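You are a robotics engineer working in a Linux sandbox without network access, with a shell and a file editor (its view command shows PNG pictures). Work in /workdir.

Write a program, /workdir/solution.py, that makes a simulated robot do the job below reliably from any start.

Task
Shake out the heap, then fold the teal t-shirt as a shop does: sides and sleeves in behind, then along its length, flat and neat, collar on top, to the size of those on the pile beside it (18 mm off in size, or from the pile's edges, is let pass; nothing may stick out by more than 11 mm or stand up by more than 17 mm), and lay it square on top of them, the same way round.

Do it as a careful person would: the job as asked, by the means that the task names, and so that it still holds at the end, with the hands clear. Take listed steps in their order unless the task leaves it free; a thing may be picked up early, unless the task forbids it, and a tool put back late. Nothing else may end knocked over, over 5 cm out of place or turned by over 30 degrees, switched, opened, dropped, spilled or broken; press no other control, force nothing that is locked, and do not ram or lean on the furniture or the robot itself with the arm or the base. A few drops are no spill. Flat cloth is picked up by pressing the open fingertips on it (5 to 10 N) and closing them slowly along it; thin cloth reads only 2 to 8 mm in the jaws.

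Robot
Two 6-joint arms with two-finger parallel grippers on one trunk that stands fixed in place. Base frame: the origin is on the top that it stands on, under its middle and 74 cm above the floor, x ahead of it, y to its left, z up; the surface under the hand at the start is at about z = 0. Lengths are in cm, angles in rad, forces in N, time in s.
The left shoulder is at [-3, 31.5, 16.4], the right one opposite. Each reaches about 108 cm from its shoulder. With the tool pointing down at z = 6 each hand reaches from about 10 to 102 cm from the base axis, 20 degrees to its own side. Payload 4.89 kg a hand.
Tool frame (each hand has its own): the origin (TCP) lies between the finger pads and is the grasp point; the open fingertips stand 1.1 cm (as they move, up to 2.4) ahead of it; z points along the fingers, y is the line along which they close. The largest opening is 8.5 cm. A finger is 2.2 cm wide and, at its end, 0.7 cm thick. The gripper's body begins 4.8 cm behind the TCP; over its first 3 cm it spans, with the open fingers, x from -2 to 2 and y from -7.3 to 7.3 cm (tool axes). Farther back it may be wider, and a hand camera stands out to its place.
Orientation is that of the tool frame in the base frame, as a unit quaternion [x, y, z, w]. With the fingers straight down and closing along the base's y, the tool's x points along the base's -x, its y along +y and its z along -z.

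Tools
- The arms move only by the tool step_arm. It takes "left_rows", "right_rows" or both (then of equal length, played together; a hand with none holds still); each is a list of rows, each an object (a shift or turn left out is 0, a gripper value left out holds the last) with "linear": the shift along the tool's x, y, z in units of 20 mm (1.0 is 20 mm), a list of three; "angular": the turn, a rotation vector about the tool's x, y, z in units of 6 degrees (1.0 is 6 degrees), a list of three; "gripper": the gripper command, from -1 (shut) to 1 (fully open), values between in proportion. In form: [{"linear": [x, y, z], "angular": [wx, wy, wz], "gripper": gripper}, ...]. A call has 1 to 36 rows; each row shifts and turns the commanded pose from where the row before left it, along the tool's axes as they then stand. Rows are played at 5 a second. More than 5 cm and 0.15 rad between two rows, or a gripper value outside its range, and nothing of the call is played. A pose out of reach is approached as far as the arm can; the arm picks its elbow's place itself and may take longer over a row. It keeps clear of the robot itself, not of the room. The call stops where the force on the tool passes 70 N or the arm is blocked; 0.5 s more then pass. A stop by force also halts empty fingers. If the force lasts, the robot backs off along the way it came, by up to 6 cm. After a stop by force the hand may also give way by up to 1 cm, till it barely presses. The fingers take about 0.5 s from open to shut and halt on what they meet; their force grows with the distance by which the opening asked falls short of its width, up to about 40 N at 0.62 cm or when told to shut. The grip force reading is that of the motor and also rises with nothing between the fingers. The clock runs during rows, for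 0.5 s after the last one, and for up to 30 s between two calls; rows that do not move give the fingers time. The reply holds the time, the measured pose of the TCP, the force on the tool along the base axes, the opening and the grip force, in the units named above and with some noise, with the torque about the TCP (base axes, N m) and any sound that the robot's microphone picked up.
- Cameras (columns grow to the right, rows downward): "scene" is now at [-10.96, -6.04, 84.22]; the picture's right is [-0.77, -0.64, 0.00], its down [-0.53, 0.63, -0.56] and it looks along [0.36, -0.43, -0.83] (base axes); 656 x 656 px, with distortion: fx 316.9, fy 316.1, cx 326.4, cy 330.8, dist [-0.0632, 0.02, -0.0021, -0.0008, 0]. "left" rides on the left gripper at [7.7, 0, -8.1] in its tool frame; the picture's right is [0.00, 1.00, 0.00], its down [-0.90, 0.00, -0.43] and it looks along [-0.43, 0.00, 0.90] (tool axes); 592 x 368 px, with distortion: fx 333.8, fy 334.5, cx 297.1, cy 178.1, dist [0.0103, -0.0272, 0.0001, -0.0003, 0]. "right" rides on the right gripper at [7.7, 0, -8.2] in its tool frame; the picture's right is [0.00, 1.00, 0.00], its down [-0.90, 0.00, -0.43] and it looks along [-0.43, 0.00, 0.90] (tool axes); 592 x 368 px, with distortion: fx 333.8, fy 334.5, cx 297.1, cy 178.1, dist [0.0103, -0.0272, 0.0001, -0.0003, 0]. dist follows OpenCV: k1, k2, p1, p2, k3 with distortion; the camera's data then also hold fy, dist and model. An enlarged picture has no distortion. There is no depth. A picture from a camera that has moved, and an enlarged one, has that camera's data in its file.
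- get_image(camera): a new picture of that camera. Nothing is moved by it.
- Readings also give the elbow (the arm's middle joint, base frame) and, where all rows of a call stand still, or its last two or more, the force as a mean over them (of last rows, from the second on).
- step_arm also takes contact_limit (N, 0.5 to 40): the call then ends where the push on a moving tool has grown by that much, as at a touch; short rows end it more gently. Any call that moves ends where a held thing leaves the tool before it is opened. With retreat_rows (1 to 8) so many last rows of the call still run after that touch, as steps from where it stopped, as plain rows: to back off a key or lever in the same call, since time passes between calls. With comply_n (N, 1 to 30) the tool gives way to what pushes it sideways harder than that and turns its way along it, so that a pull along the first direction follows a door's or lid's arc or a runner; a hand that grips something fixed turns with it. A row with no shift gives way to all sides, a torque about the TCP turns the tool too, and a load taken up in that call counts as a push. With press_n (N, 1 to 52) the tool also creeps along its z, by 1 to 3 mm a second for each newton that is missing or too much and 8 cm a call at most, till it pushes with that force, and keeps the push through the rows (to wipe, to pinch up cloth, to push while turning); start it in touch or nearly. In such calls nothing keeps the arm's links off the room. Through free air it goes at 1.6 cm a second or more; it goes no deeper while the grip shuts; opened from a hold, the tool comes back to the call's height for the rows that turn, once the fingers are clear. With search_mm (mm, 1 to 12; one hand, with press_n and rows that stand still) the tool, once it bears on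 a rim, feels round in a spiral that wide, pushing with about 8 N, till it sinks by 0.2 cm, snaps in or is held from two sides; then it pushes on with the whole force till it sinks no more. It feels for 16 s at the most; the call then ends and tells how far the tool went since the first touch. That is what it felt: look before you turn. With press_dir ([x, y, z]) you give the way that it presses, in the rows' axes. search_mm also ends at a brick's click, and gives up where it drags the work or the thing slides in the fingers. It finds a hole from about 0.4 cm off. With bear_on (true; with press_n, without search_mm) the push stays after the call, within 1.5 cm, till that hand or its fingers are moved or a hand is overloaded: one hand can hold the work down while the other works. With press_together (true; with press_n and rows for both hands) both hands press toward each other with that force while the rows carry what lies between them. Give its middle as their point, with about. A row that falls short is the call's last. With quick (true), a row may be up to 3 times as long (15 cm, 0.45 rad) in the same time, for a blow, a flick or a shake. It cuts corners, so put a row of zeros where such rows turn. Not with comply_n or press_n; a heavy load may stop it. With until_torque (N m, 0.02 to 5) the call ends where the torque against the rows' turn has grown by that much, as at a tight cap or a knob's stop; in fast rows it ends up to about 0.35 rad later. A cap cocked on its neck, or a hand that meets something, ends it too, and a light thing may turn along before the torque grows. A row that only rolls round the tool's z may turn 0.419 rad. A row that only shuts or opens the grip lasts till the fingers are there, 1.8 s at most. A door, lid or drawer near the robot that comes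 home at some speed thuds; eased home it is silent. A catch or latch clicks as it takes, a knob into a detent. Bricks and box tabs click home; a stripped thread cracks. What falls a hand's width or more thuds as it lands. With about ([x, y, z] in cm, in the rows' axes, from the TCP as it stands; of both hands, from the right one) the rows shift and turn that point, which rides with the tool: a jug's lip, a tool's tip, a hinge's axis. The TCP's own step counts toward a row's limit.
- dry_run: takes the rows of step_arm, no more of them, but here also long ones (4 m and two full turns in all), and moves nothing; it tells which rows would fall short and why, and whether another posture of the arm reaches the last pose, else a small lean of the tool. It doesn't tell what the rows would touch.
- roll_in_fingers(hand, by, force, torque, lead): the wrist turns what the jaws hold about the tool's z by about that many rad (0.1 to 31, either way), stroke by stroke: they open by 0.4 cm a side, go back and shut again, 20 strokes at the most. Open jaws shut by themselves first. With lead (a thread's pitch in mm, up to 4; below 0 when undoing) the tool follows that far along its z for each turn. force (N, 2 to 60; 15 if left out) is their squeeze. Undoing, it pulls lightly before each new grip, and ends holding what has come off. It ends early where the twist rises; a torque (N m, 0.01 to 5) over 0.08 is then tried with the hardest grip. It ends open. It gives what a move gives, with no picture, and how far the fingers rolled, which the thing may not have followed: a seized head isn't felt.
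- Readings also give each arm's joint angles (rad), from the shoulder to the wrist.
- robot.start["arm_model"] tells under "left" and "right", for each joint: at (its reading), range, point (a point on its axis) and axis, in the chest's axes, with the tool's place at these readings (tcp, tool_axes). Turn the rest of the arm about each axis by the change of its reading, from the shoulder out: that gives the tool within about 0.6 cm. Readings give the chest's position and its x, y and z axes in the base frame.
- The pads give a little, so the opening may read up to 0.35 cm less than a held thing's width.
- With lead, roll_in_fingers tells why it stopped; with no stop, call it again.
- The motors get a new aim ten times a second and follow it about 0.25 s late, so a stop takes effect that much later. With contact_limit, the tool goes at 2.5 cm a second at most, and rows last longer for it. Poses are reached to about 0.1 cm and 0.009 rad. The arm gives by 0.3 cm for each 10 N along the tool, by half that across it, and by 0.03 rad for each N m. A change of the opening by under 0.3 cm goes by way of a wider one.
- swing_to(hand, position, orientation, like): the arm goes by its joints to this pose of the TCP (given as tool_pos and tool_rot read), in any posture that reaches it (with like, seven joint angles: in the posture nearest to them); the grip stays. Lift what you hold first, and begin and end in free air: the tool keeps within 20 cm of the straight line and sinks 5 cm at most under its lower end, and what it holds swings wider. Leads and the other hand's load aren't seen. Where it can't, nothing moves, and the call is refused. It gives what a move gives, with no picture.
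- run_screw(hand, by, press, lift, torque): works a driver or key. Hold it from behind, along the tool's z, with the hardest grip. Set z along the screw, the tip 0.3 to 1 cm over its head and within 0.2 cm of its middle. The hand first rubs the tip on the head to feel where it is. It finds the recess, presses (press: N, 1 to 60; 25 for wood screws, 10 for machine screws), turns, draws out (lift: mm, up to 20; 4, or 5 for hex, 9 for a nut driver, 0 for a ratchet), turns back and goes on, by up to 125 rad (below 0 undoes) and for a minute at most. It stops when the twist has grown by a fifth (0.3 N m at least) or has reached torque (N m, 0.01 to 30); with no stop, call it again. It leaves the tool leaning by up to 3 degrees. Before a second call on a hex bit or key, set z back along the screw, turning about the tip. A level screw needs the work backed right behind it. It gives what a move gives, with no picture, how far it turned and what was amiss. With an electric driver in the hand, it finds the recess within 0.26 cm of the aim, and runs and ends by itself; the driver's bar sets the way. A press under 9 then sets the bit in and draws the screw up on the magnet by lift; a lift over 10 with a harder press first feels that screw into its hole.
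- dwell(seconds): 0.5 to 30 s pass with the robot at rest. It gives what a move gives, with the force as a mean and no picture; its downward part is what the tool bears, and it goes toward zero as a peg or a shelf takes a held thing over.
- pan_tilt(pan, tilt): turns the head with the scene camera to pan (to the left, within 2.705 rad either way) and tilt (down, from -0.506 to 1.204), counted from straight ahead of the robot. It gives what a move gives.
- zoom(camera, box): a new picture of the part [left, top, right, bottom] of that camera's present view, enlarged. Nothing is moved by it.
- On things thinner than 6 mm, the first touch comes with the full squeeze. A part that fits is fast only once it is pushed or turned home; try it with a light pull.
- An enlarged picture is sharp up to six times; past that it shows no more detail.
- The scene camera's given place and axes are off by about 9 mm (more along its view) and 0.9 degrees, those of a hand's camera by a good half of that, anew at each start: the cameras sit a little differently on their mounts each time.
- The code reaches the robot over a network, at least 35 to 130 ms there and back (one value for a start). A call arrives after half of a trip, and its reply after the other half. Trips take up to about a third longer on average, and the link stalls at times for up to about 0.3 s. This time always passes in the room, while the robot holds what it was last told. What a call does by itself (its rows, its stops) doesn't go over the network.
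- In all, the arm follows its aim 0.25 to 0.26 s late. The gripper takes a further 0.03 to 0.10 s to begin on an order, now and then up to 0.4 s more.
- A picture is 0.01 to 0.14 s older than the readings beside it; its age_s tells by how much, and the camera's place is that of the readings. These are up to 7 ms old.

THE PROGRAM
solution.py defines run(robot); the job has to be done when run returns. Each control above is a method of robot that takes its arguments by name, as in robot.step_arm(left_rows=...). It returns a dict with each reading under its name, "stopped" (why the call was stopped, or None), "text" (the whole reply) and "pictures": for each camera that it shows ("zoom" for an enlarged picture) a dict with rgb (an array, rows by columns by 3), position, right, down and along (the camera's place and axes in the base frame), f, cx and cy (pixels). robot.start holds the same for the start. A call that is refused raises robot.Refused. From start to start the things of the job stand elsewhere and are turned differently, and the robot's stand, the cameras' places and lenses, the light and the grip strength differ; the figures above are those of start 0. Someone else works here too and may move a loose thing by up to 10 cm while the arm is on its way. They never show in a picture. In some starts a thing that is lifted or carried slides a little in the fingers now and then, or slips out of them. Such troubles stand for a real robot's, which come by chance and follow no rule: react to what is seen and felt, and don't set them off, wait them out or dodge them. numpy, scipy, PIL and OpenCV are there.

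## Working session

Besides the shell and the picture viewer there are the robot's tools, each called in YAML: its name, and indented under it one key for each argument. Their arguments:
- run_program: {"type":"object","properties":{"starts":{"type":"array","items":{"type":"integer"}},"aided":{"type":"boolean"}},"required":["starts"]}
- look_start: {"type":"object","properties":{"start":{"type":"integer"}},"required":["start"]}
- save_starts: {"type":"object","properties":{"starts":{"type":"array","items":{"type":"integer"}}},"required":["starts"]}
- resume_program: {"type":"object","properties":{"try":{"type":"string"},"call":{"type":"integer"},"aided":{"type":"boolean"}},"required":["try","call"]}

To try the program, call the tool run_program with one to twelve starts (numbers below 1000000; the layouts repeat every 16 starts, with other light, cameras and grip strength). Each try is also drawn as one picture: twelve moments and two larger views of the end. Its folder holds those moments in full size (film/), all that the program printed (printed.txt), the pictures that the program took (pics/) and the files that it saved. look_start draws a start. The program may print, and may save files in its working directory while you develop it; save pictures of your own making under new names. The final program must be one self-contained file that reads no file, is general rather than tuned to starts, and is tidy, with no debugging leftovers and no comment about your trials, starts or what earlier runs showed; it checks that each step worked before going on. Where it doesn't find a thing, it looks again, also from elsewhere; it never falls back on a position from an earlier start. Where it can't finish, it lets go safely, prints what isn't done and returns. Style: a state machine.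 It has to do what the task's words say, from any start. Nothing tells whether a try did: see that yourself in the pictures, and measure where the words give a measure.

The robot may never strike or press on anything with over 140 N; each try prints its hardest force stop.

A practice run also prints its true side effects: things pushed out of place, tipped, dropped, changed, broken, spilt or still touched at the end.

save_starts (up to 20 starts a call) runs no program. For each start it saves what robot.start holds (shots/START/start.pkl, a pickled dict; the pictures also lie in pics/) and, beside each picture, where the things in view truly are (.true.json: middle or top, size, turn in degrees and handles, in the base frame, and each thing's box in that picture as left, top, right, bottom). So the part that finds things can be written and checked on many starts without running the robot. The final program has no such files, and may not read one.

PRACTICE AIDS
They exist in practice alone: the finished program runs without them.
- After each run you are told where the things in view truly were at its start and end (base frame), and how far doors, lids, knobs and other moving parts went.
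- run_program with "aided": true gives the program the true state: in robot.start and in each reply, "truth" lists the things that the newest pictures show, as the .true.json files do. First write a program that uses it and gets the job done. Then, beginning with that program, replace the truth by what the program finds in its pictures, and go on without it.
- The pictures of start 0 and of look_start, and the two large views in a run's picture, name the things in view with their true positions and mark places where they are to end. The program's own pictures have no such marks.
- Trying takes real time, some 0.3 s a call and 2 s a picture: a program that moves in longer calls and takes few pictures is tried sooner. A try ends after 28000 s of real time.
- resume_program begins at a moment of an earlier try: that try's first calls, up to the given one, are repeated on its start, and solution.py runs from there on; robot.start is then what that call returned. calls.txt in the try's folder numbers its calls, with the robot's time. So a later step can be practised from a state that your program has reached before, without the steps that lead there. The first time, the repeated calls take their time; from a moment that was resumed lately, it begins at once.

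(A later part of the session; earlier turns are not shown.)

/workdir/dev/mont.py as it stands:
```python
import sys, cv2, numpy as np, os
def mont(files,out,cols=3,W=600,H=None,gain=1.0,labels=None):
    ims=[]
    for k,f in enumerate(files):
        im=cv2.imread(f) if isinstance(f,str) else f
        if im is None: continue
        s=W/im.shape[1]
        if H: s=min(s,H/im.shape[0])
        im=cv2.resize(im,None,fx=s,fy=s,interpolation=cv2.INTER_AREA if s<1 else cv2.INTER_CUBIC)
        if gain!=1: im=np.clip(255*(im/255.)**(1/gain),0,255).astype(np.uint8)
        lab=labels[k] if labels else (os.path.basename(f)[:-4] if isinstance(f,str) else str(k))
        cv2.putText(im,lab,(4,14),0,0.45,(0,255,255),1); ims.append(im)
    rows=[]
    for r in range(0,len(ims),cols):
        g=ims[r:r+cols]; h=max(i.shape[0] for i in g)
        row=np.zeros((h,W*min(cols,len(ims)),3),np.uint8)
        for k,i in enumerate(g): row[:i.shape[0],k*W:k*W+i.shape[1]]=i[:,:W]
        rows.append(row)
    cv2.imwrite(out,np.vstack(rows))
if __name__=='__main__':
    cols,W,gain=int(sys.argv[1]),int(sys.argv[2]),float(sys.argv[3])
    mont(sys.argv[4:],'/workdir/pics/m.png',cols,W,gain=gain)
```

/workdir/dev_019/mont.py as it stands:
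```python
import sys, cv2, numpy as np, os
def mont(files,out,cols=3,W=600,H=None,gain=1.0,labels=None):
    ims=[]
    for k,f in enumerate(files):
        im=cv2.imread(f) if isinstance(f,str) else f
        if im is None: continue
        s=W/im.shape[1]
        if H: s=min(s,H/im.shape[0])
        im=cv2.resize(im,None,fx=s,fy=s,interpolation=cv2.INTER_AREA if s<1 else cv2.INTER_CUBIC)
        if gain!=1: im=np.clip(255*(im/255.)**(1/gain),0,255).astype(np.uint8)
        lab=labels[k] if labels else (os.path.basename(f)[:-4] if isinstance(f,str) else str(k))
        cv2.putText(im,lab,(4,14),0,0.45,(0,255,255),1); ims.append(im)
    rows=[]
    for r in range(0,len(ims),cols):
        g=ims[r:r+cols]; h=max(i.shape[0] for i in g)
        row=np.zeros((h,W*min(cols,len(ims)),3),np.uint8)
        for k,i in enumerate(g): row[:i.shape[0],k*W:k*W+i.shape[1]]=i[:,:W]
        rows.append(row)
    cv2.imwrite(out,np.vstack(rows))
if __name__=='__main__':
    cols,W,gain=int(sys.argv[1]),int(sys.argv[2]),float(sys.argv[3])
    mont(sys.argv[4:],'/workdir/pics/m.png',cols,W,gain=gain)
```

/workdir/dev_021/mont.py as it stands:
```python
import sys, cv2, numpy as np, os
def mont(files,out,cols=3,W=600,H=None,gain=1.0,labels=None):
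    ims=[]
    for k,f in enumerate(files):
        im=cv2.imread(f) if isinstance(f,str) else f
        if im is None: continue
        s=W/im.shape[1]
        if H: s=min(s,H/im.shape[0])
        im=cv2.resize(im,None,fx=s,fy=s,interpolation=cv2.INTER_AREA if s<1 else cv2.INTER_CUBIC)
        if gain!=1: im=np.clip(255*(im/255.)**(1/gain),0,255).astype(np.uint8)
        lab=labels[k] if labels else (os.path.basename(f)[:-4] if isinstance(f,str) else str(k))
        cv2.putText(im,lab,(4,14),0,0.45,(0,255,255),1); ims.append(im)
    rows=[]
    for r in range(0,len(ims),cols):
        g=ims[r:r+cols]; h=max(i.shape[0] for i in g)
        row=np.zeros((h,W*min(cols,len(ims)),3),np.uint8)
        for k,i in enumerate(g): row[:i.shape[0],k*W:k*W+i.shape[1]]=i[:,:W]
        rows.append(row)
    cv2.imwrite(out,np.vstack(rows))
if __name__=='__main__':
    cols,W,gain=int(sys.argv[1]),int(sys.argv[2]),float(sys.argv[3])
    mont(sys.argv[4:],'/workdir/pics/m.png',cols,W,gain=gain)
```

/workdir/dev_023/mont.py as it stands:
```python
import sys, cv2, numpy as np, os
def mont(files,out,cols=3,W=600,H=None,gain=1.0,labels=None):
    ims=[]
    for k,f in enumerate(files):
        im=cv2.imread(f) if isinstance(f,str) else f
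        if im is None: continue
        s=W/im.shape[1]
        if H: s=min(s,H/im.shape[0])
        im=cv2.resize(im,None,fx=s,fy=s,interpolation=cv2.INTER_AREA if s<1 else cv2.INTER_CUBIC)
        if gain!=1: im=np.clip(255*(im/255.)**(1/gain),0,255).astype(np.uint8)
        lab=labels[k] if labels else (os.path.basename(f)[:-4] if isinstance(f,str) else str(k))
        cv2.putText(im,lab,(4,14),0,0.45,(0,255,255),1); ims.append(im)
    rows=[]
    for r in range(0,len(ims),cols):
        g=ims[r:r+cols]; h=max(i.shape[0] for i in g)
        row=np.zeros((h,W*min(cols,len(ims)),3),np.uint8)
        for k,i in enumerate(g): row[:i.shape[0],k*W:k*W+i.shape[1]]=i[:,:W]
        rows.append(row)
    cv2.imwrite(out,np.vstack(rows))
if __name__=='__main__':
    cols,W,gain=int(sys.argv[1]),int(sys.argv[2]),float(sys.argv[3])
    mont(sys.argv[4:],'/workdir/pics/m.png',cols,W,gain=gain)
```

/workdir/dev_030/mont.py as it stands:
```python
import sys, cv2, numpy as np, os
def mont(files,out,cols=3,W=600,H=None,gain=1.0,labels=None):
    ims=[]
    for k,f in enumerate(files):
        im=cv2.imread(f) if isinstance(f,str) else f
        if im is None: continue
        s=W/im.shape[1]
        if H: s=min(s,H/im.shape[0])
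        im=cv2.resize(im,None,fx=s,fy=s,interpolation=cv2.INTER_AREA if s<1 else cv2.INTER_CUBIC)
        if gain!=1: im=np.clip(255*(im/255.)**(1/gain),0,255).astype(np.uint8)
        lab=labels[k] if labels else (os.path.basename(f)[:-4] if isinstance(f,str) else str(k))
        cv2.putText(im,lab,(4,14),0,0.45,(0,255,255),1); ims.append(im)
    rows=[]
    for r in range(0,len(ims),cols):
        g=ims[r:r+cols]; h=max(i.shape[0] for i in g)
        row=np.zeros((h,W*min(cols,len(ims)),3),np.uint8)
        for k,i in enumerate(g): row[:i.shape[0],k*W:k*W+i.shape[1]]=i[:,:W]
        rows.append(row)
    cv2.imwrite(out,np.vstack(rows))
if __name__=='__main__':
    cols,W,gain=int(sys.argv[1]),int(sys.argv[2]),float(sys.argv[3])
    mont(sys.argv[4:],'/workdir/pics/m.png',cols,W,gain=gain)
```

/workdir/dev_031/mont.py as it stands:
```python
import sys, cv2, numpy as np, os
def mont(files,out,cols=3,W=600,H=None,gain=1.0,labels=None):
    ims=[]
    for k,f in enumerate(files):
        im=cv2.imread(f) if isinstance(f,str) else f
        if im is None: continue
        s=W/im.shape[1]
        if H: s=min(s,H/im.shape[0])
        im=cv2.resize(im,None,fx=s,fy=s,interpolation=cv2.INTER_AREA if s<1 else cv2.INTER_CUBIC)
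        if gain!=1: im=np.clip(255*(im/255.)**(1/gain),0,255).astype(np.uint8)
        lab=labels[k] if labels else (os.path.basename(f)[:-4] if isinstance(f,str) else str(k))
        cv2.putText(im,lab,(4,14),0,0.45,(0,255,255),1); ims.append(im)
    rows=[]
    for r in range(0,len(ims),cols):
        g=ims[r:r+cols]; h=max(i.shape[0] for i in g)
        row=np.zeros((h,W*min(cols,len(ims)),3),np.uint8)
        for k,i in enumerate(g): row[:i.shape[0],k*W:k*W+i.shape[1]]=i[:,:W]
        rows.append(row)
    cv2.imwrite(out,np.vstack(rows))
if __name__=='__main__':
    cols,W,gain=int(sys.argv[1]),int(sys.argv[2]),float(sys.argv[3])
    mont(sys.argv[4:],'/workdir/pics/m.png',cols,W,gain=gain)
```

run_program:
  starts: [186,187,86,87,88,89,92,93,94,96,97,99]
  aided: true

```text
start 186: the program ran to its end; ended at 379 s after 308 calls; force stops 1, the hardest at 70 N; side effects: tee pile was pushed out of place; planet tee is still touched; picture: runs/032_start186/film.png
truly, at the start (base frame, cm): teal t-shirt middle [26.3, 2.7, 3.5]
truly, at the end (base frame, cm): teal t-shirt middle [24.7, -20.3, 3.4]; folded orange t-shirt middle [24.1, -6.9, 3.1], turned -76.0 degrees
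0 s: survey
  table ends at x 62.6 and y -51.5
  pile: 21.3 x 24.2 at (-1.8, -21.8) heading 4, bulge 0.4
9 s: clear_table
  pile: 21.1 x 23.9 at (40.6, -37.6) heading 0, bulge 0.3
24 s: pick_up
36 s: shake_out
44 s: take_far_corner
52 s: shake_out
60 s: take_far_corner
66 s: spread
83 s: inspect
  misfit flat 2.81, folded once 0.09
89 s: shake_out
97 s: take_far_corner
102 s: spread
118 s: inspect
  misfit flat 1.97, folded once 0.08
127 s: spread
147 s: change_hands
154 s: spread
172 s: inspect
  misfit flat 0.34, folded once 0.14
172 s: fold_first_side
190 s: check_first_side
  first fold 0.5 from its line, slope -0.014, bulge 0.3
190 s: fold_second_side
205 s: check_strip
  strip: 19.7 x 49.5 at (33.4, 1.5) heading -179, bulge 0.3
205 s: fold_length
223 s: check_piece
  folded shirt: 20.2 x 23.6 at (47.5, 1.6) heading 3, bulge 1.2
228 s: fetch_pile
  pile: 21.1 x 23.9 at (40.6, -37.9) heading 0, bulge 0.3
  pile: 21.0 x 24.3 at (20.9, -0.4) heading 2, bulge 0.3
252 s: stack
268 s: check_stack
  on the pile: 20.8 x 23.7 at (18.9, -1.2) heading -2, bulge 1.1; 2.5 from the edges, stands up by 0.8
  setback: the shirt does not lie square on the pile
273 s: recover
279 s: inspect
279 s: pick_up
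  setback: no corner of the shirt is in reach
282 s: recover
288 s: inspect
288 s: pick_up
  setback: no corner of the shirt is in reach
292 s: recover
298 s: inspect
298 s: pick_up
  setback: no corner of the shirt is in reach
301 s: recover
307 s: inspect
307 s: pick_up
  setback: no corner of the shirt is in reach
311 s: recover
316 s: inspect
316 s: pick_up
  setback: no corner of the shirt is in reach
320 s: recover
326 s: inspect
326 s: pick_up
  setback: no corner of the shirt is in reach
331 s: recover
336 s: inspect
336 s: pick_up
  setback: no corner of the shirt is in reach
340 s: recover
346 s: inspect
346 s: pick_up
  setback: no corner of the shirt is in reach
349 s: give_up
  setback: stopped in row 18 (right hand): the force on the tool passed its limit at 70 N (the readings are from after the stop); the commanded pose is now the measured one
Not done: the shirt is not folded and on the pile.

start 187: the program ran to its end; ended at 234 s after 155 calls; force stops 0; side effects: planet tee is still touched; picture: runs/032_start187/film.png
truly, at the start (base frame, cm): teal t-shirt middle [26.0, -0.3, 3.5]
truly, at the end (base frame, cm): teal t-shirt middle [1.8, -21.4, 5.5]; folded orange t-shirt middle [2.0, -21.6, 3.1], turned -85.0 degrees; folded grey t-shirt middle [3.2, -21.8, 1.0], turned -88.0 degrees
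0 s: survey
  table ends at x 63.0 and y -51.5
  pile: 20.9 x 23.9 at (1.5, -21.1) heading 14, bulge 0.2
8 s: clear_table
  pile: 20.7 x 23.4 at (40.6, -37.9) heading -0, bulge 0.3
22 s: pick_up
34 s: shake_out
42 s: take_far_corner
49 s: shake_out
56 s: take_far_corner
61 s: spread
79 s: inspect
  misfit flat 3.26, folded once 0.37
86 s: spread
105 s: inspect
  misfit flat 0.73, folded once 0.29
105 s: fold_first_side
122 s: check_first_side
  first fold 1.3 from its line, slope -0.040, bulge 0.3
122 s: fold_second_side
139 s: check_strip
  strip: 19.8 x 48.5 at (35.5, -0.7) heading 180, bulge 0.9
139 s: fold_length
155 s: check_piece
  folded shirt: 21.5 x 23.0 at (50.3, -0.0) heading -1, bulge 0.6
160 s: fetch_pile
  pile: 20.7 x 23.5 at (40.6, -37.9) heading -1, bulge 0.4
  pile: 20.6 x 23.8 at (24.5, 0.6) heading -1, bulge 0.3
185 s: stack
200 s: check_stack
  on the pile: 21.7 x 24.1 at (25.3, 0.5) heading 3, bulge 0.8; 1.8 from the edges, stands up by 0.2
205 s: return_pile
211 s: push_aside
220 s: find_stack
  pile: 21.4 x 23.8 at (26.4, -21.3) heading 3, bulge 0.8
222 s: return_pile
222 s: push_along
231 s: find_stack
  pile: 21.2 x 24.8 at (2.6, -22.2) heading 9, bulge 0.8
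232 s: return_pile
232 s: finish
Done: the folded shirt lies square on the pile.

start 86: the program ran to its end; ended at 362 s after 229 calls; force stops 0; side effects: none; picture: runs/032_start86/film.png
truly, at the start (base frame, cm): teal t-shirt middle [29.1, -25.7, 3.5]; folded orange t-shirt middle [13.1, -64.0, 3.1], turned -88.0 degrees
truly, at the end (base frame, cm): teal t-shirt middle [12.0, -64.1, 5.2]; folded orange t-shirt middle [13.4, -62.4, 3.1], turned -87.0 degrees; folded grey t-shirt middle [14.6, -62.6, 1.0], turned -88.0 degrees
0 s: survey
  table ends at x 72.2 and y -80.5
  pile: 21.2 x 23.9 at (12.8, -64.8) heading 2, bulge 0.2
9 s: pick_up
21 s: shake_out
28 s: take_far_corner
35 s: shake_out
43 s: take_far_corner
48 s: spread
65 s: inspect
  misfit flat 3.73, folded once 0.52
73 s: spread
91 s: inspect
  misfit flat 2.87, folded once 1.23
98 s: shake_out
106 s: take_far_corner
111 s: spread
128 s: inspect
  misfit flat 2.48, folded once 0.17
134 s: spread
150 s: inspect
  misfit flat 2.21, folded once 0.05
157 s: spread
177 s: change_hands
183 s: spread
202 s: inspect
  misfit flat 0.33, folded once 0.17
202 s: fold_first_side
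218 s: check_first_side
  first fold 0.6 from its line, slope -0.028, bulge 0.2
218 s: fold_second_side
233 s: check_strip
  strip: 19.5 x 49.0 at (39.1, 1.4) heading -179, bulge 0.5
233 s: fold_length
252 s: check_piece
  folded shirt: 20.7 x 24.9 at (53.6, 0.8) heading 4, bulge 1.0
257 s: fetch_pile
  pile: 21.2 x 24.0 at (12.9, -64.6) heading 2, bulge 0.3
  pile: 21.1 x 24.2 at (43.1, -48.4) heading -0, bulge 0.3
  pile: 21.1 x 24.1 at (26.8, -1.5) heading 3, bulge 0.4
  pile: 21.1 x 24.0 at (26.3, -1.4) heading 3, bulge 0.4
310 s: stack
324 s: check_stack
  on the pile: 20.9 x 24.5 at (25.7, -2.2) heading 1, bulge 1.0; 1.5 from the edges, stands up by 0.6
329 s: return_pile
336 s: push_aside
349 s: find_stack
  pile: 20.6 x 24.6 at (32.5, -65.8) heading -4, bulge 1.0
351 s: return_pile
351 s: push_along
359 s: find_stack
  pile: 20.5 x 24.7 at (12.5, -64.4) heading 2, bulge 1.1
360 s: return_pile
360 s: finish
Done: the folded shirt lies square on the pile.

start 87: the program ran to its end; ended at 257 s after 167 calls; force stops 0; side effects: none; picture: runs/032_start87/film.png
truly, at the start (base frame, cm): teal t-shirt middle [38.6, -37.8, 3.5]
truly, at the end (base frame, cm): teal t-shirt middle [15.3, -65.1, 5.4]; folded orange t-shirt middle [16.6, -65.2, 3.1], turned -99.0 degrees; folded grey t-shirt middle [19.2, -66.6, 1.0], turned -100.0 degrees
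0 s: survey
  table ends at x 72.6 and y -90.2
  pile: 21.5 x 24.1 at (15.3, -68.8) heading 17, bulge 0.3
8 s: pick_up
22 s: shake_out
29 s: take_far_corner
38 s: shake_out
45 s: take_far_corner
50 s: spread
66 s: inspect
  misfit flat 3.19, folded once 0.21
74 s: spread
90 s: inspect
  misfit flat 0.66, folded once 0.22
90 s: smooth_shoulders
105 s: inspect
  misfit flat 0.26, folded once 0.19
105 s: fold_first_side
122 s: check_first_side
  first fold 0.3 from its line, slope 0.007, bulge 0.3
122 s: fold_second_side
137 s: check_strip
  strip: 19.7 x 48.7 at (41.0, -1.7) heading -178, bulge 0.5
137 s: fold_length
155 s: check_piece
  folded shirt: 21.0 x 24.2 at (53.8, -0.2) heading 5, bulge 0.6
161 s: fetch_pile
  pile: 21.4 x 24.1 at (15.3, -68.7) heading 17, bulge 0.3
  pile: 21.2 x 24.1 at (42.8, -47.4) heading -0, bulge 0.3
  pile: 21.2 x 24.3 at (26.5, -3.8) heading 5, bulge 0.3
201 s: stack
217 s: check_stack
  on the pile: 21.6 x 24.8 at (26.2, -3.9) heading 5, bulge 0.3; 0.7 from the edges, stands up by 0.5
222 s: return_pile
229 s: push_aside
243 s: find_stack
  pile: 21.5 x 24.4 at (33.6, -67.9) heading -3, bulge 0.3
244 s: return_pile
244 s: push_along
253 s: find_stack
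  pile: 21.5 x 24.5 at (16.4, -65.6) heading -9, bulge 0.3
255 s: return_pile
255 s: finish
Done: the folded shirt lies square on the pile.

start 88: the program ran to its end; ended at 416 s after 309 calls; force stops 0; side effects: tee pile was pushed out of place; picture: runs/032_start88/film.png
truly, at the start (base frame, cm): teal t-shirt middle [36.7, -42.7, 3.5]
truly, at the end (base frame, cm): teal t-shirt middle [25.7, -10.7, 3.9]; folded orange t-shirt middle [27.5, -1.0, 3.1], turned -103.0 degrees; folded grey t-shirt middle [27.7, -1.7, 1.0], turned -98.0 degrees
0 s: survey
  table ends at x 71.9 and y -88.8
  pile: 21.1 x 24.0 at (11.6, -66.3) heading -17, bulge 0.2
9 s: pick_up
21 s: shake_out
28 s: take_far_corner
36 s: shake_out
43 s: take_far_corner
49 s: spread
66 s: inspect
  misfit flat 2.47, folded once 0.17
74 s: spread
89 s: inspect
  misfit flat 2.10, folded once 0.07
98 s: spread
118 s: change_hands
118 s: inspect
  misfit flat 2.70, folded once 1.02
126 s: spread
145 s: change_hands
151 s: spread
170 s: inspect
  misfit flat 0.41, folded once 0.17
170 s: fold_first_side
186 s: check_first_side
  first fold -0.0 from its line, slope -0.027, bulge 0.3
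186 s: fold_second_side
202 s: check_strip
  strip: 20.1 x 49.5 at (38.9, -0.3) heading 179, bulge 0.2
202 s: fold_length
220 s: check_piece
  folded shirt: 20.4 x 24.4 at (53.7, 0.8) heading 0, bulge 0.4
225 s: fetch_pile
  pile: 21.2 x 24.0 at (11.6, -66.3) heading -17, bulge 0.2
  pile: 20.9 x 23.8 at (43.0, -48.1) heading 1, bulge 0.3
  pile: 20.9 x 24.1 at (27.0, 0.0) heading 1, bulge 0.3
  pile: 20.9 x 24.0 at (26.3, 0.2) heading 1, bulge 0.3
280 s: stack
295 s: check_stack
  on the pile: 21.2 x 24.5 at (25.2, -0.8) heading -1, bulge 0.2; 1.8 from the edges, stands up by 0.9
300 s: pat_down
316 s: check_stack
  on the pile: 21.2 x 24.5 at (25.1, -0.8) heading -1, bulge 0.2; 1.8 from the edges, stands up by 0.7
  setback: the shirt does not lie square on the pile
321 s: recover
327 s: inspect
327 s: pick_up
337 s: shake_out
  setback: a hand did not get where it was sent
338 s: recover
344 s: inspect
344 s: pick_up
  setback: no corner of the shirt is in reach
348 s: recover
354 s: inspect
354 s: pick_up
  setback: no corner of the shirt is in reach
357 s: recover
363 s: inspect
363 s: pick_up
  setback: no corner of the shirt is in reach
367 s: recover
372 s: inspect
372 s: pick_up
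  setback: no corner of the shirt is in reach
376 s: recover
382 s: inspect
382 s: give_up
  pile: 13.0 x 24.3 at (27.6, 2.4) heading -10, bulge 4.7
  setback: the pile is partly covered
Not done: the shirt is not folded and on the pile.

start 89: the program ran to its end; ended at 367 s after 228 calls; force stops 0; side effects: none; picture: runs/032_start89/film.png
truly, at the start (base frame, cm): teal t-shirt middle [33.8, -27.5, 3.5]; folded orange t-shirt middle [22.6, -64.8, 3.1], turned -85.0 degrees; folded grey t-shirt middle [24.0, -65.1, 1.0], turned -87.0 degrees
truly, at the end (base frame, cm): teal t-shirt middle [22.8, -65.8, 5.3]; folded orange t-shirt middle [22.9, -65.6, 3.1], turned -87.0 degrees; folded grey t-shirt middle [24.0, -65.8, 1.0], turned -89.0 degrees
0 s: survey
  table ends at x 72.9 and y -80.0
  pile: 21.4 x 24.1 at (22.3, -65.3) heading 6, bulge 0.3
10 s: pick_up
21 s: shake_out
29 s: take_far_corner
37 s: shake_out
44 s: take_far_corner
51 s: spread
66 s: inspect
  misfit flat 3.06, folded once 0.52
74 s: spread
92 s: inspect
  misfit flat 1.97, folded once 0.45
99 s: spread
119 s: inspect
  misfit flat 1.67, folded once 0.79
127 s: spread
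146 s: change_hands
152 s: spread
170 s: inspect
  misfit flat 0.79, folded once 0.30
170 s: smooth_shoulders
185 s: inspect
  misfit flat 0.22, folded once 0.12
185 s: fold_first_side
202 s: check_first_side
  first fold -0.1 from its line, slope 0.056, bulge 0.2
202 s: fold_second_side
218 s: check_strip
  strip: 19.2 x 47.9 at (37.9, 0.6) heading -178, bulge 0.7
218 s: fold_length
236 s: check_piece
  folded shirt: 20.9 x 23.6 at (52.1, 0.2) heading 1, bulge 0.7
241 s: fetch_pile
  pile: 21.3 x 24.2 at (22.3, -65.3) heading 6, bulge 0.3
  pile: 21.1 x 24.0 at (42.9, -48.3) heading -1, bulge 0.3
  pile: 21.1 x 24.2 at (25.7, -0.9) heading 1, bulge 0.3
  pile: 21.1 x 24.2 at (25.3, -0.8) heading 1, bulge 0.3
292 s: stack
309 s: check_stack
  on the pile: 22.3 x 24.9 at (25.8, -0.1) heading 3, bulge 0.2; 1.7 from the edges, stands up by 0.9
315 s: pat_down
331 s: check_stack
  on the pile: 22.4 x 24.6 at (25.8, -0.1) heading 2, bulge 0.3; 1.7 from the edges, stands up by 0.6
335 s: return_pile
341 s: push_aside
354 s: find_stack
  pile: 22.4 x 24.3 at (33.6, -65.0) heading -1, bulge 0.3
356 s: return_pile
356 s: push_along
364 s: find_stack
  pile: 22.5 x 24.2 at (23.1, -65.7) heading 4, bulge 0.3
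365 s: return_pile
365 s: finish
Done: the folded shirt lies square on the pile.

start 92: the program ran to its end; ended at 443 s after 289 calls; force stops 0; side effects: none; picture: runs/032_start92/film.png
truly, at the start (base frame, cm): teal t-shirt middle [37.2, -46.7, 3.5]
truly, at the end (base frame, cm): teal t-shirt middle [10.9, -76.2, 5.3]; folded orange t-shirt middle [11.6, -76.2, 3.1], turned -91.0 degrees; folded grey t-shirt middle [12.4, -76.9, 1.0], turned -93.0 degrees
0 s: survey
  table ends at x 72.6 and y -99.0
  pile: 21.1 x 23.8 at (11.0, -75.9) heading -3, bulge 0.3
9 s: pick_up
19 s: shake_out
26 s: take_far_corner
35 s: shake_out
42 s: take_far_corner
48 s: spread
64 s: inspect
  misfit flat 2.79, folded once 0.07
70 s: spread
86 s: inspect
  misfit flat 2.31, folded once 0.10
95 s: spread
112 s: inspect
  misfit flat 0.23, folded once 0.18
112 s: fold_first_side
128 s: check_first_side
  first fold 0.7 from its line, slope -0.005, bulge 0.2
128 s: fold_second_side
143 s: check_strip
  strip: 18.1 x 49.5 at (39.0, -1.9) heading -175, bulge 1.6
  setback: the sides are not folded cleanly
143 s: recover
147 s: inspect
  misfit flat 3.78, folded once 0.63
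154 s: shake_out
161 s: take_far_corner
166 s: spread
181 s: inspect
  misfit flat 3.18, folded once 0.31
187 s: shake_out
194 s: take_far_corner
199 s: spread
214 s: inspect
  misfit flat 3.15, folded once 0.11
221 s: spread
237 s: inspect
  misfit flat 2.34, folded once 0.95
244 s: spread
262 s: inspect
  misfit flat 0.38, folded once 0.15
262 s: fold_first_side
278 s: check_first_side
  first fold 0.2 from its line, slope 0.010, bulge 0.3
278 s: fold_second_side
293 s: check_strip
  strip: 19.2 x 48.6 at (40.2, 1.4) heading -178, bulge 0.3
293 s: fold_length
311 s: check_piece
  folded shirt: 19.9 x 23.9 at (57.9, 3.2) heading 3, bulge 0.5
317 s: fetch_pile
  pile: 21.1 x 23.7 at (10.9, -76.0) heading -3, bulge 0.3
  pile: 20.9 x 23.8 at (43.2, -47.9) heading 1, bulge 0.3
  pile: 20.9 x 24.1 at (31.2, 1.4) heading 2, bulge 0.4
356 s: stack
370 s: check_stack
  on the pile: 20.4 x 24.3 at (31.3, 1.7) heading 4, bulge 0.3; 0.4 from the edges, stands up by 0.9
375 s: pat_down
389 s: check_stack
  on the pile: 20.4 x 24.3 at (31.3, 1.7) heading 4, bulge 0.3; 0.5 from the edges, stands up by 0.9
393 s: pat_down
407 s: check_stack
  on the pile: 20.6 x 24.2 at (31.3, 1.6) heading 3, bulge 0.3; 0.4 from the edges, stands up by 0.7
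412 s: return_pile
417 s: push_aside
430 s: find_stack
  pile: 20.5 x 24.1 at (33.5, -75.5) heading -1, bulge 0.3
431 s: return_pile
431 s: push_along
440 s: find_stack
  pile: 20.5 x 24.1 at (11.5, -76.3) heading 0, bulge 0.3
441 s: return_pile
441 s: finish
Done: the folded shirt lies square on the pile.

start 93: the program ran to its end; ended at 314 s after 201 calls; force stops 0; side effects: none; picture: runs/032_start93/film.png
truly, at the start (base frame, cm): teal t-shirt middle [37.4, -28.4, 3.5]
truly, at the end (base frame, cm): teal t-shirt middle [17.6, -63.1, 5.2]; folded orange t-shirt middle [18.4, -62.7, 3.1], turned -86.0 degrees; folded grey t-shirt middle [19.8, -62.8, 1.0], turned -88.0 degrees
0 s: survey
  table ends at x 73.0 and y -81.2
  pile: 21.7 x 24.3 at (17.8, -61.0) heading 7, bulge 0.3
8 s: pick_up
20 s: shake_out
28 s: take_far_corner
36 s: shake_out
44 s: take_far_corner
49 s: spread
66 s: inspect
  misfit flat 2.48, folded once 0.14
73 s: spread
89 s: inspect
  misfit flat 2.02, folded once 0.07
96 s: spread
114 s: inspect
  misfit flat 0.30, folded once 0.15
114 s: smooth_shoulders
127 s: inspect
  misfit flat 0.09, folded once 0.08
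127 s: fold_first_side
147 s: check_first_side
  first fold 0.0 from its line, slope -0.003, bulge 0.1
147 s: fold_second_side
163 s: check_strip
  strip: 20.1 x 49.2 at (40.4, 2.1) heading 180, bulge 0.2
163 s: fold_length
180 s: check_piece
  folded shirt: 21.1 x 24.7 at (53.9, 0.3) heading 2, bulge 0.4
185 s: fetch_pile
  pile: 21.7 x 24.2 at (17.8, -61.0) heading 7, bulge 0.3
  pile: 21.4 x 24.4 at (43.1, -48.0) heading -2, bulge 0.3
  pile: 21.3 x 24.4 at (26.0, -0.9) heading 2, bulge 0.3
224 s: stack
239 s: check_stack
  on the pile: 21.5 x 24.8 at (25.9, -0.8) heading 3, bulge 0.3; 0.6 from the edges, stands up by 1.1
244 s: pat_down
258 s: check_stack
  on the pile: 21.6 x 24.8 at (25.8, -0.7) heading 3, bulge 0.3; 0.6 from the edges, stands up by 0.9
263 s: pat_down
277 s: check_stack
  on the pile: 21.6 x 24.8 at (25.8, -0.8) heading 3, bulge 0.3; 0.6 from the edges, stands up by 0.9
282 s: return_pile
288 s: push_aside
301 s: find_stack
  pile: 21.4 x 24.7 at (33.5, -63.4) heading -3, bulge 0.1
302 s: return_pile
302 s: push_along
311 s: find_stack
  pile: 21.4 x 24.7 at (18.7, -63.6) heading 4, bulge 0.1
312 s: return_pile
312 s: finish
Done: the folded shirt lies square on the pile.

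start 94: the program ran to its end; ended at 339 s after 218 calls; force stops 0; side effects: none; picture: runs/032_start94/film.png
truly, at the start (base frame, cm): teal t-shirt middle [28.1, -35.8, 3.5]; folded orange t-shirt middle [16.3, -71.4, 3.1], turned -78.0 degrees; folded grey t-shirt middle [17.7, -71.3, 1.0], turned -80.0 degrees
truly, at the end (base frame, cm): teal t-shirt middle [16.3, -71.5, 5.2]; folded orange t-shirt middle [17.5, -71.6, 3.1], turned -86.0 degrees; folded grey t-shirt middle [18.6, -71.9, 1.0], turned -87.0 degrees
0 s: survey
  table ends at x 72.9 and y -90.8
  pile: 21.4 x 24.0 at (16.6, -71.8) heading 12, bulge 0.3
8 s: pick_up
20 s: shake_out
28 s: take_far_corner
35 s: shake_out
43 s: take_far_corner
48 s: spread
63 s: inspect
  misfit flat 2.60, folded once 0.12
71 s: spread
86 s: inspect
  misfit flat 2.05, folded once 0.07
93 s: spread
111 s: change_hands
  setback: the left hand holds nothing
116 s: recover
123 s: inspect
  misfit flat 2.71, folded once 0.25
132 s: spread
150 s: change_hands
156 s: spread
174 s: inspect
  misfit flat 0.33, folded once 0.16
174 s: fold_first_side
190 s: check_first_side
  first fold -0.2 from its line, slope -0.038, bulge 0.1
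190 s: fold_second_side
206 s: check_strip
  strip: 19.8 x 49.6 at (40.6, 3.4) heading -179, bulge 0.2
206 s: fold_length
222 s: check_piece
  folded shirt: 20.2 x 23.3 at (55.6, 1.9) heading -0, bulge 0.4
227 s: fetch_pile
  pile: 21.4 x 24.0 at (16.6, -71.8) heading 13, bulge 0.3
  pile: 21.0 x 24.0 at (43.2, -48.1) heading -1, bulge 0.3
  pile: 21.0 x 24.2 at (28.5, 1.6) heading 0, bulge 0.3
267 s: stack
283 s: check_stack
  on the pile: 20.9 x 24.1 at (27.9, 1.8) heading 2, bulge 0.2; 0.8 from the edges, stands up by 1.4
288 s: pat_down
302 s: check_stack
  on the pile: 20.9 x 24.1 at (28.0, 1.8) heading 1, bulge 0.2; 0.7 from the edges, stands up by 0.8
307 s: return_pile
313 s: push_aside
326 s: find_stack
  pile: 20.8 x 24.1 at (33.0, -71.1) heading -2, bulge 0.2
328 s: return_pile
328 s: push_along
336 s: find_stack
  pile: 20.8 x 24.0 at (17.4, -71.8) heading 5, bulge 0.2
337 s: return_pile
337 s: finish
Done: the folded shirt lies square on the pile.

start 96: the program ran to its end; ended at 425 s after 260 calls; force stops 1, the hardest at 70 N; side effects: none; picture: runs/032_start96/film.png
truly, at the start (base frame, cm): teal t-shirt middle [39.0, -39.5, 3.5]; folded orange t-shirt middle [20.7, -65.1, 3.1], turned -93.0 degrees; folded grey t-shirt middle [21.6, -66.2, 1.0], turned -95.0 degrees
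truly, at the end (base frame, cm): teal t-shirt middle [38.8, -0.7, 0.4]
0 s: survey
  table ends at x 73.0 and y -92.2
  pile: 20.8 x 23.5 at (21.3, -65.4) heading -1, bulge 0.3
8 s: pick_up
19 s: shake_out
27 s: take_far_corner
34 s: shake_out
42 s: take_far_corner
48 s: spread
64 s: inspect
  misfit flat 2.60, folded once 0.50
72 s: spread
89 s: inspect
  misfit flat 3.59, folded once 0.74
96 s: shake_out
104 s: take_far_corner
109 s: spread
125 s: inspect
  misfit flat 3.81, folded once 0.63
132 s: shake_out
140 s: take_far_corner
148 s: shake_out
155 s: take_far_corner
161 s: spread
177 s: inspect
  misfit flat 3.21, folded once 0.39
184 s: spread
201 s: inspect
  misfit flat 1.46, folded once 0.85
208 s: shake_out
216 s: take_far_corner
222 s: spread
239 s: inspect
  misfit flat 1.61, folded once 0.68
246 s: spread
263 s: inspect
  misfit flat 1.88, folded once 0.73
270 s: spread
  setback: stopped in row 12 (left hand): the force on the tool passed its limit at 70 N (the readings are from after the stop); the commanded pose is now the measured one
283 s: recover
292 s: inspect
292 s: pick_up
304 s: shake_out
311 s: take_far_corner
318 s: shake_out
326 s: take_far_corner
333 s: spread
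350 s: inspect
  misfit flat 2.46, folded once 0.36
357 s: spread
373 s: inspect
  misfit flat 2.46, folded once 0.17
380 s: spread
398 s: change_hands
404 s: spread
422 s: inspect
422 s: give_up
Not done: the shirt is not folded and on the pile.

start 97: the program ran to its end; ended at 332 s after 202 calls; force stops 0; side effects: none; picture: runs/032_start97/film.png
truly, at the start (base frame, cm): teal t-shirt middle [31.0, -33.6, 3.5]; folded orange t-shirt middle [19.2, -62.9, 3.1], turned -81.0 degrees
truly, at the end (base frame, cm): teal t-shirt middle [20.3, -63.4, 5.2]; folded orange t-shirt middle [19.1, -62.3, 3.1], turned -87.0 degrees; folded grey t-shirt middle [21.2, -62.5, 1.0], turned -87.0 degrees
0 s: survey
  table ends at x 68.1 and y -86.5
  pile: 21.8 x 24.5 at (19.2, -63.2) heading 9, bulge 0.3
8 s: pick_up
18 s: shake_out
26 s: take_far_corner
33 s: shake_out
41 s: take_far_corner
47 s: spread
63 s: inspect
  misfit flat 3.55, folded once 0.31
71 s: spread
88 s: inspect
  misfit flat 1.52, folded once 0.29
97 s: spread
117 s: change_hands
123 s: spread
142 s: inspect
  misfit flat 0.41, folded once 0.10
142 s: fold_first_side
160 s: check_first_side
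  first fold -0.0 from its line, slope -0.021, bulge 0.3
160 s: fold_second_side
176 s: check_strip
  strip: 20.1 x 48.4 at (39.0, -0.1) heading -177, bulge 0.3
176 s: fold_length
194 s: check_piece
  folded shirt: 21.2 x 25.4 at (52.5, 1.5) heading 1, bulge 0.6
199 s: fetch_pile
  pile: 21.8 x 24.5 at (19.2, -63.3) heading 9, bulge 0.3
  pile: 21.5 x 24.6 at (43.0, -48.8) heading -2, bulge 0.3
  pile: 21.4 x 24.7 at (24.6, 0.2) heading 1, bulge 0.3
239 s: stack
255 s: check_stack
  on the pile: 21.9 x 24.8 at (25.6, -0.1) heading -1, bulge 0.3; 1.4 from the edges, stands up by 0.9
260 s: pat_down
275 s: check_stack
  on the pile: 21.9 x 24.9 at (25.6, -0.1) heading -1, bulge 0.3; 1.5 from the edges, stands up by 0.9
280 s: pat_down
294 s: check_stack
  on the pile: 22.1 x 24.9 at (25.6, 0.0) heading -1, bulge 0.2; 1.5 from the edges, stands up by 0.6
299 s: return_pile
305 s: push_aside
318 s: find_stack
  pile: 21.8 x 24.8 at (33.9, -63.6) heading -5, bulge 0.1
320 s: return_pile
320 s: push_along
328 s: find_stack
  pile: 21.8 x 24.6 at (20.9, -63.4) heading 2, bulge 0.1
330 s: return_pile
330 s: finish
Done: the folded shirt lies square on the pile.

start 99: the program ran to its end; ended at 289 s after 189 calls; force stops 0; side effects: none; picture: runs/032_start99/film.png
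truly, at the start (base frame, cm): teal t-shirt middle [33.9, -27.8, 3.5]; folded orange t-shirt middle [23.4, -63.7, 3.1], turned -96.0 degrees; folded grey t-shirt middle [24.3, -65.1, 1.0], turned -98.0 degrees
truly, at the end (base frame, cm): teal t-shirt middle [22.5, -63.5, 5.2]; folded orange t-shirt middle [22.4, -63.5, 3.1], turned -93.0 degrees; folded grey t-shirt middle [23.3, -64.3, 1.0], turned -94.0 degrees
0 s: survey
  table ends at x 71.6 and y -78.5
  pile: 21.0 x 23.8 at (22.1, -63.5) heading -5, bulge 0.3
8 s: pick_up
20 s: shake_out
28 s: take_far_corner
36 s: shake_out
44 s: take_far_corner
49 s: spread
64 s: inspect
  misfit flat 2.70, folded once 0.06
71 s: spread
86 s: inspect
  misfit flat 2.12, folded once 0.06
93 s: spread
112 s: inspect
  misfit flat 0.04, folded once 0.03
112 s: fold_first_side
127 s: check_first_side
  first fold 0.4 from its line, slope 0.003, bulge 0.1
127 s: fold_second_side
142 s: check_strip
  strip: 19.0 x 48.8 at (37.9, 0.2) heading -180, bulge 0.5
142 s: fold_length
160 s: check_piece
  folded shirt: 19.5 x 23.5 at (52.7, 1.3) heading 2, bulge 0.2
164 s: fetch_pile
  pile: 21.0 x 23.8 at (22.1, -63.5) heading -5, bulge 0.3
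  pile: 20.9 x 23.8 at (42.6, -48.1) heading -2, bulge 0.3
  pile: 20.8 x 24.3 at (27.4, -0.6) heading 1, bulge 0.3
  pile: 20.8 x 23.8 at (25.8, 0.1) heading 2, bulge 0.4
217 s: stack
234 s: check_stack
  on the pile: 20.0 x 23.7 at (26.8, 0.5) heading 4, bulge 0.1; 1.2 from the edges, stands up by 1.0
238 s: pat_down
252 s: check_stack
  on the pile: 20.1 x 23.7 at (26.8, 0.5) heading 4, bulge 0.1; 1.3 from the edges, stands up by 0.7
257 s: return_pile
263 s: push_aside
276 s: find_stack
  pile: 19.9 x 23.7 at (32.8, -62.7) heading -2, bulge 0.2
278 s: return_pile
278 s: push_along
286 s: find_stack
  pile: 19.9 x 23.7 at (22.3, -63.3) heading -2, bulge 0.1
287 s: return_pile
287 s: finish
Done: the folded shirt lies square on the pile.
```

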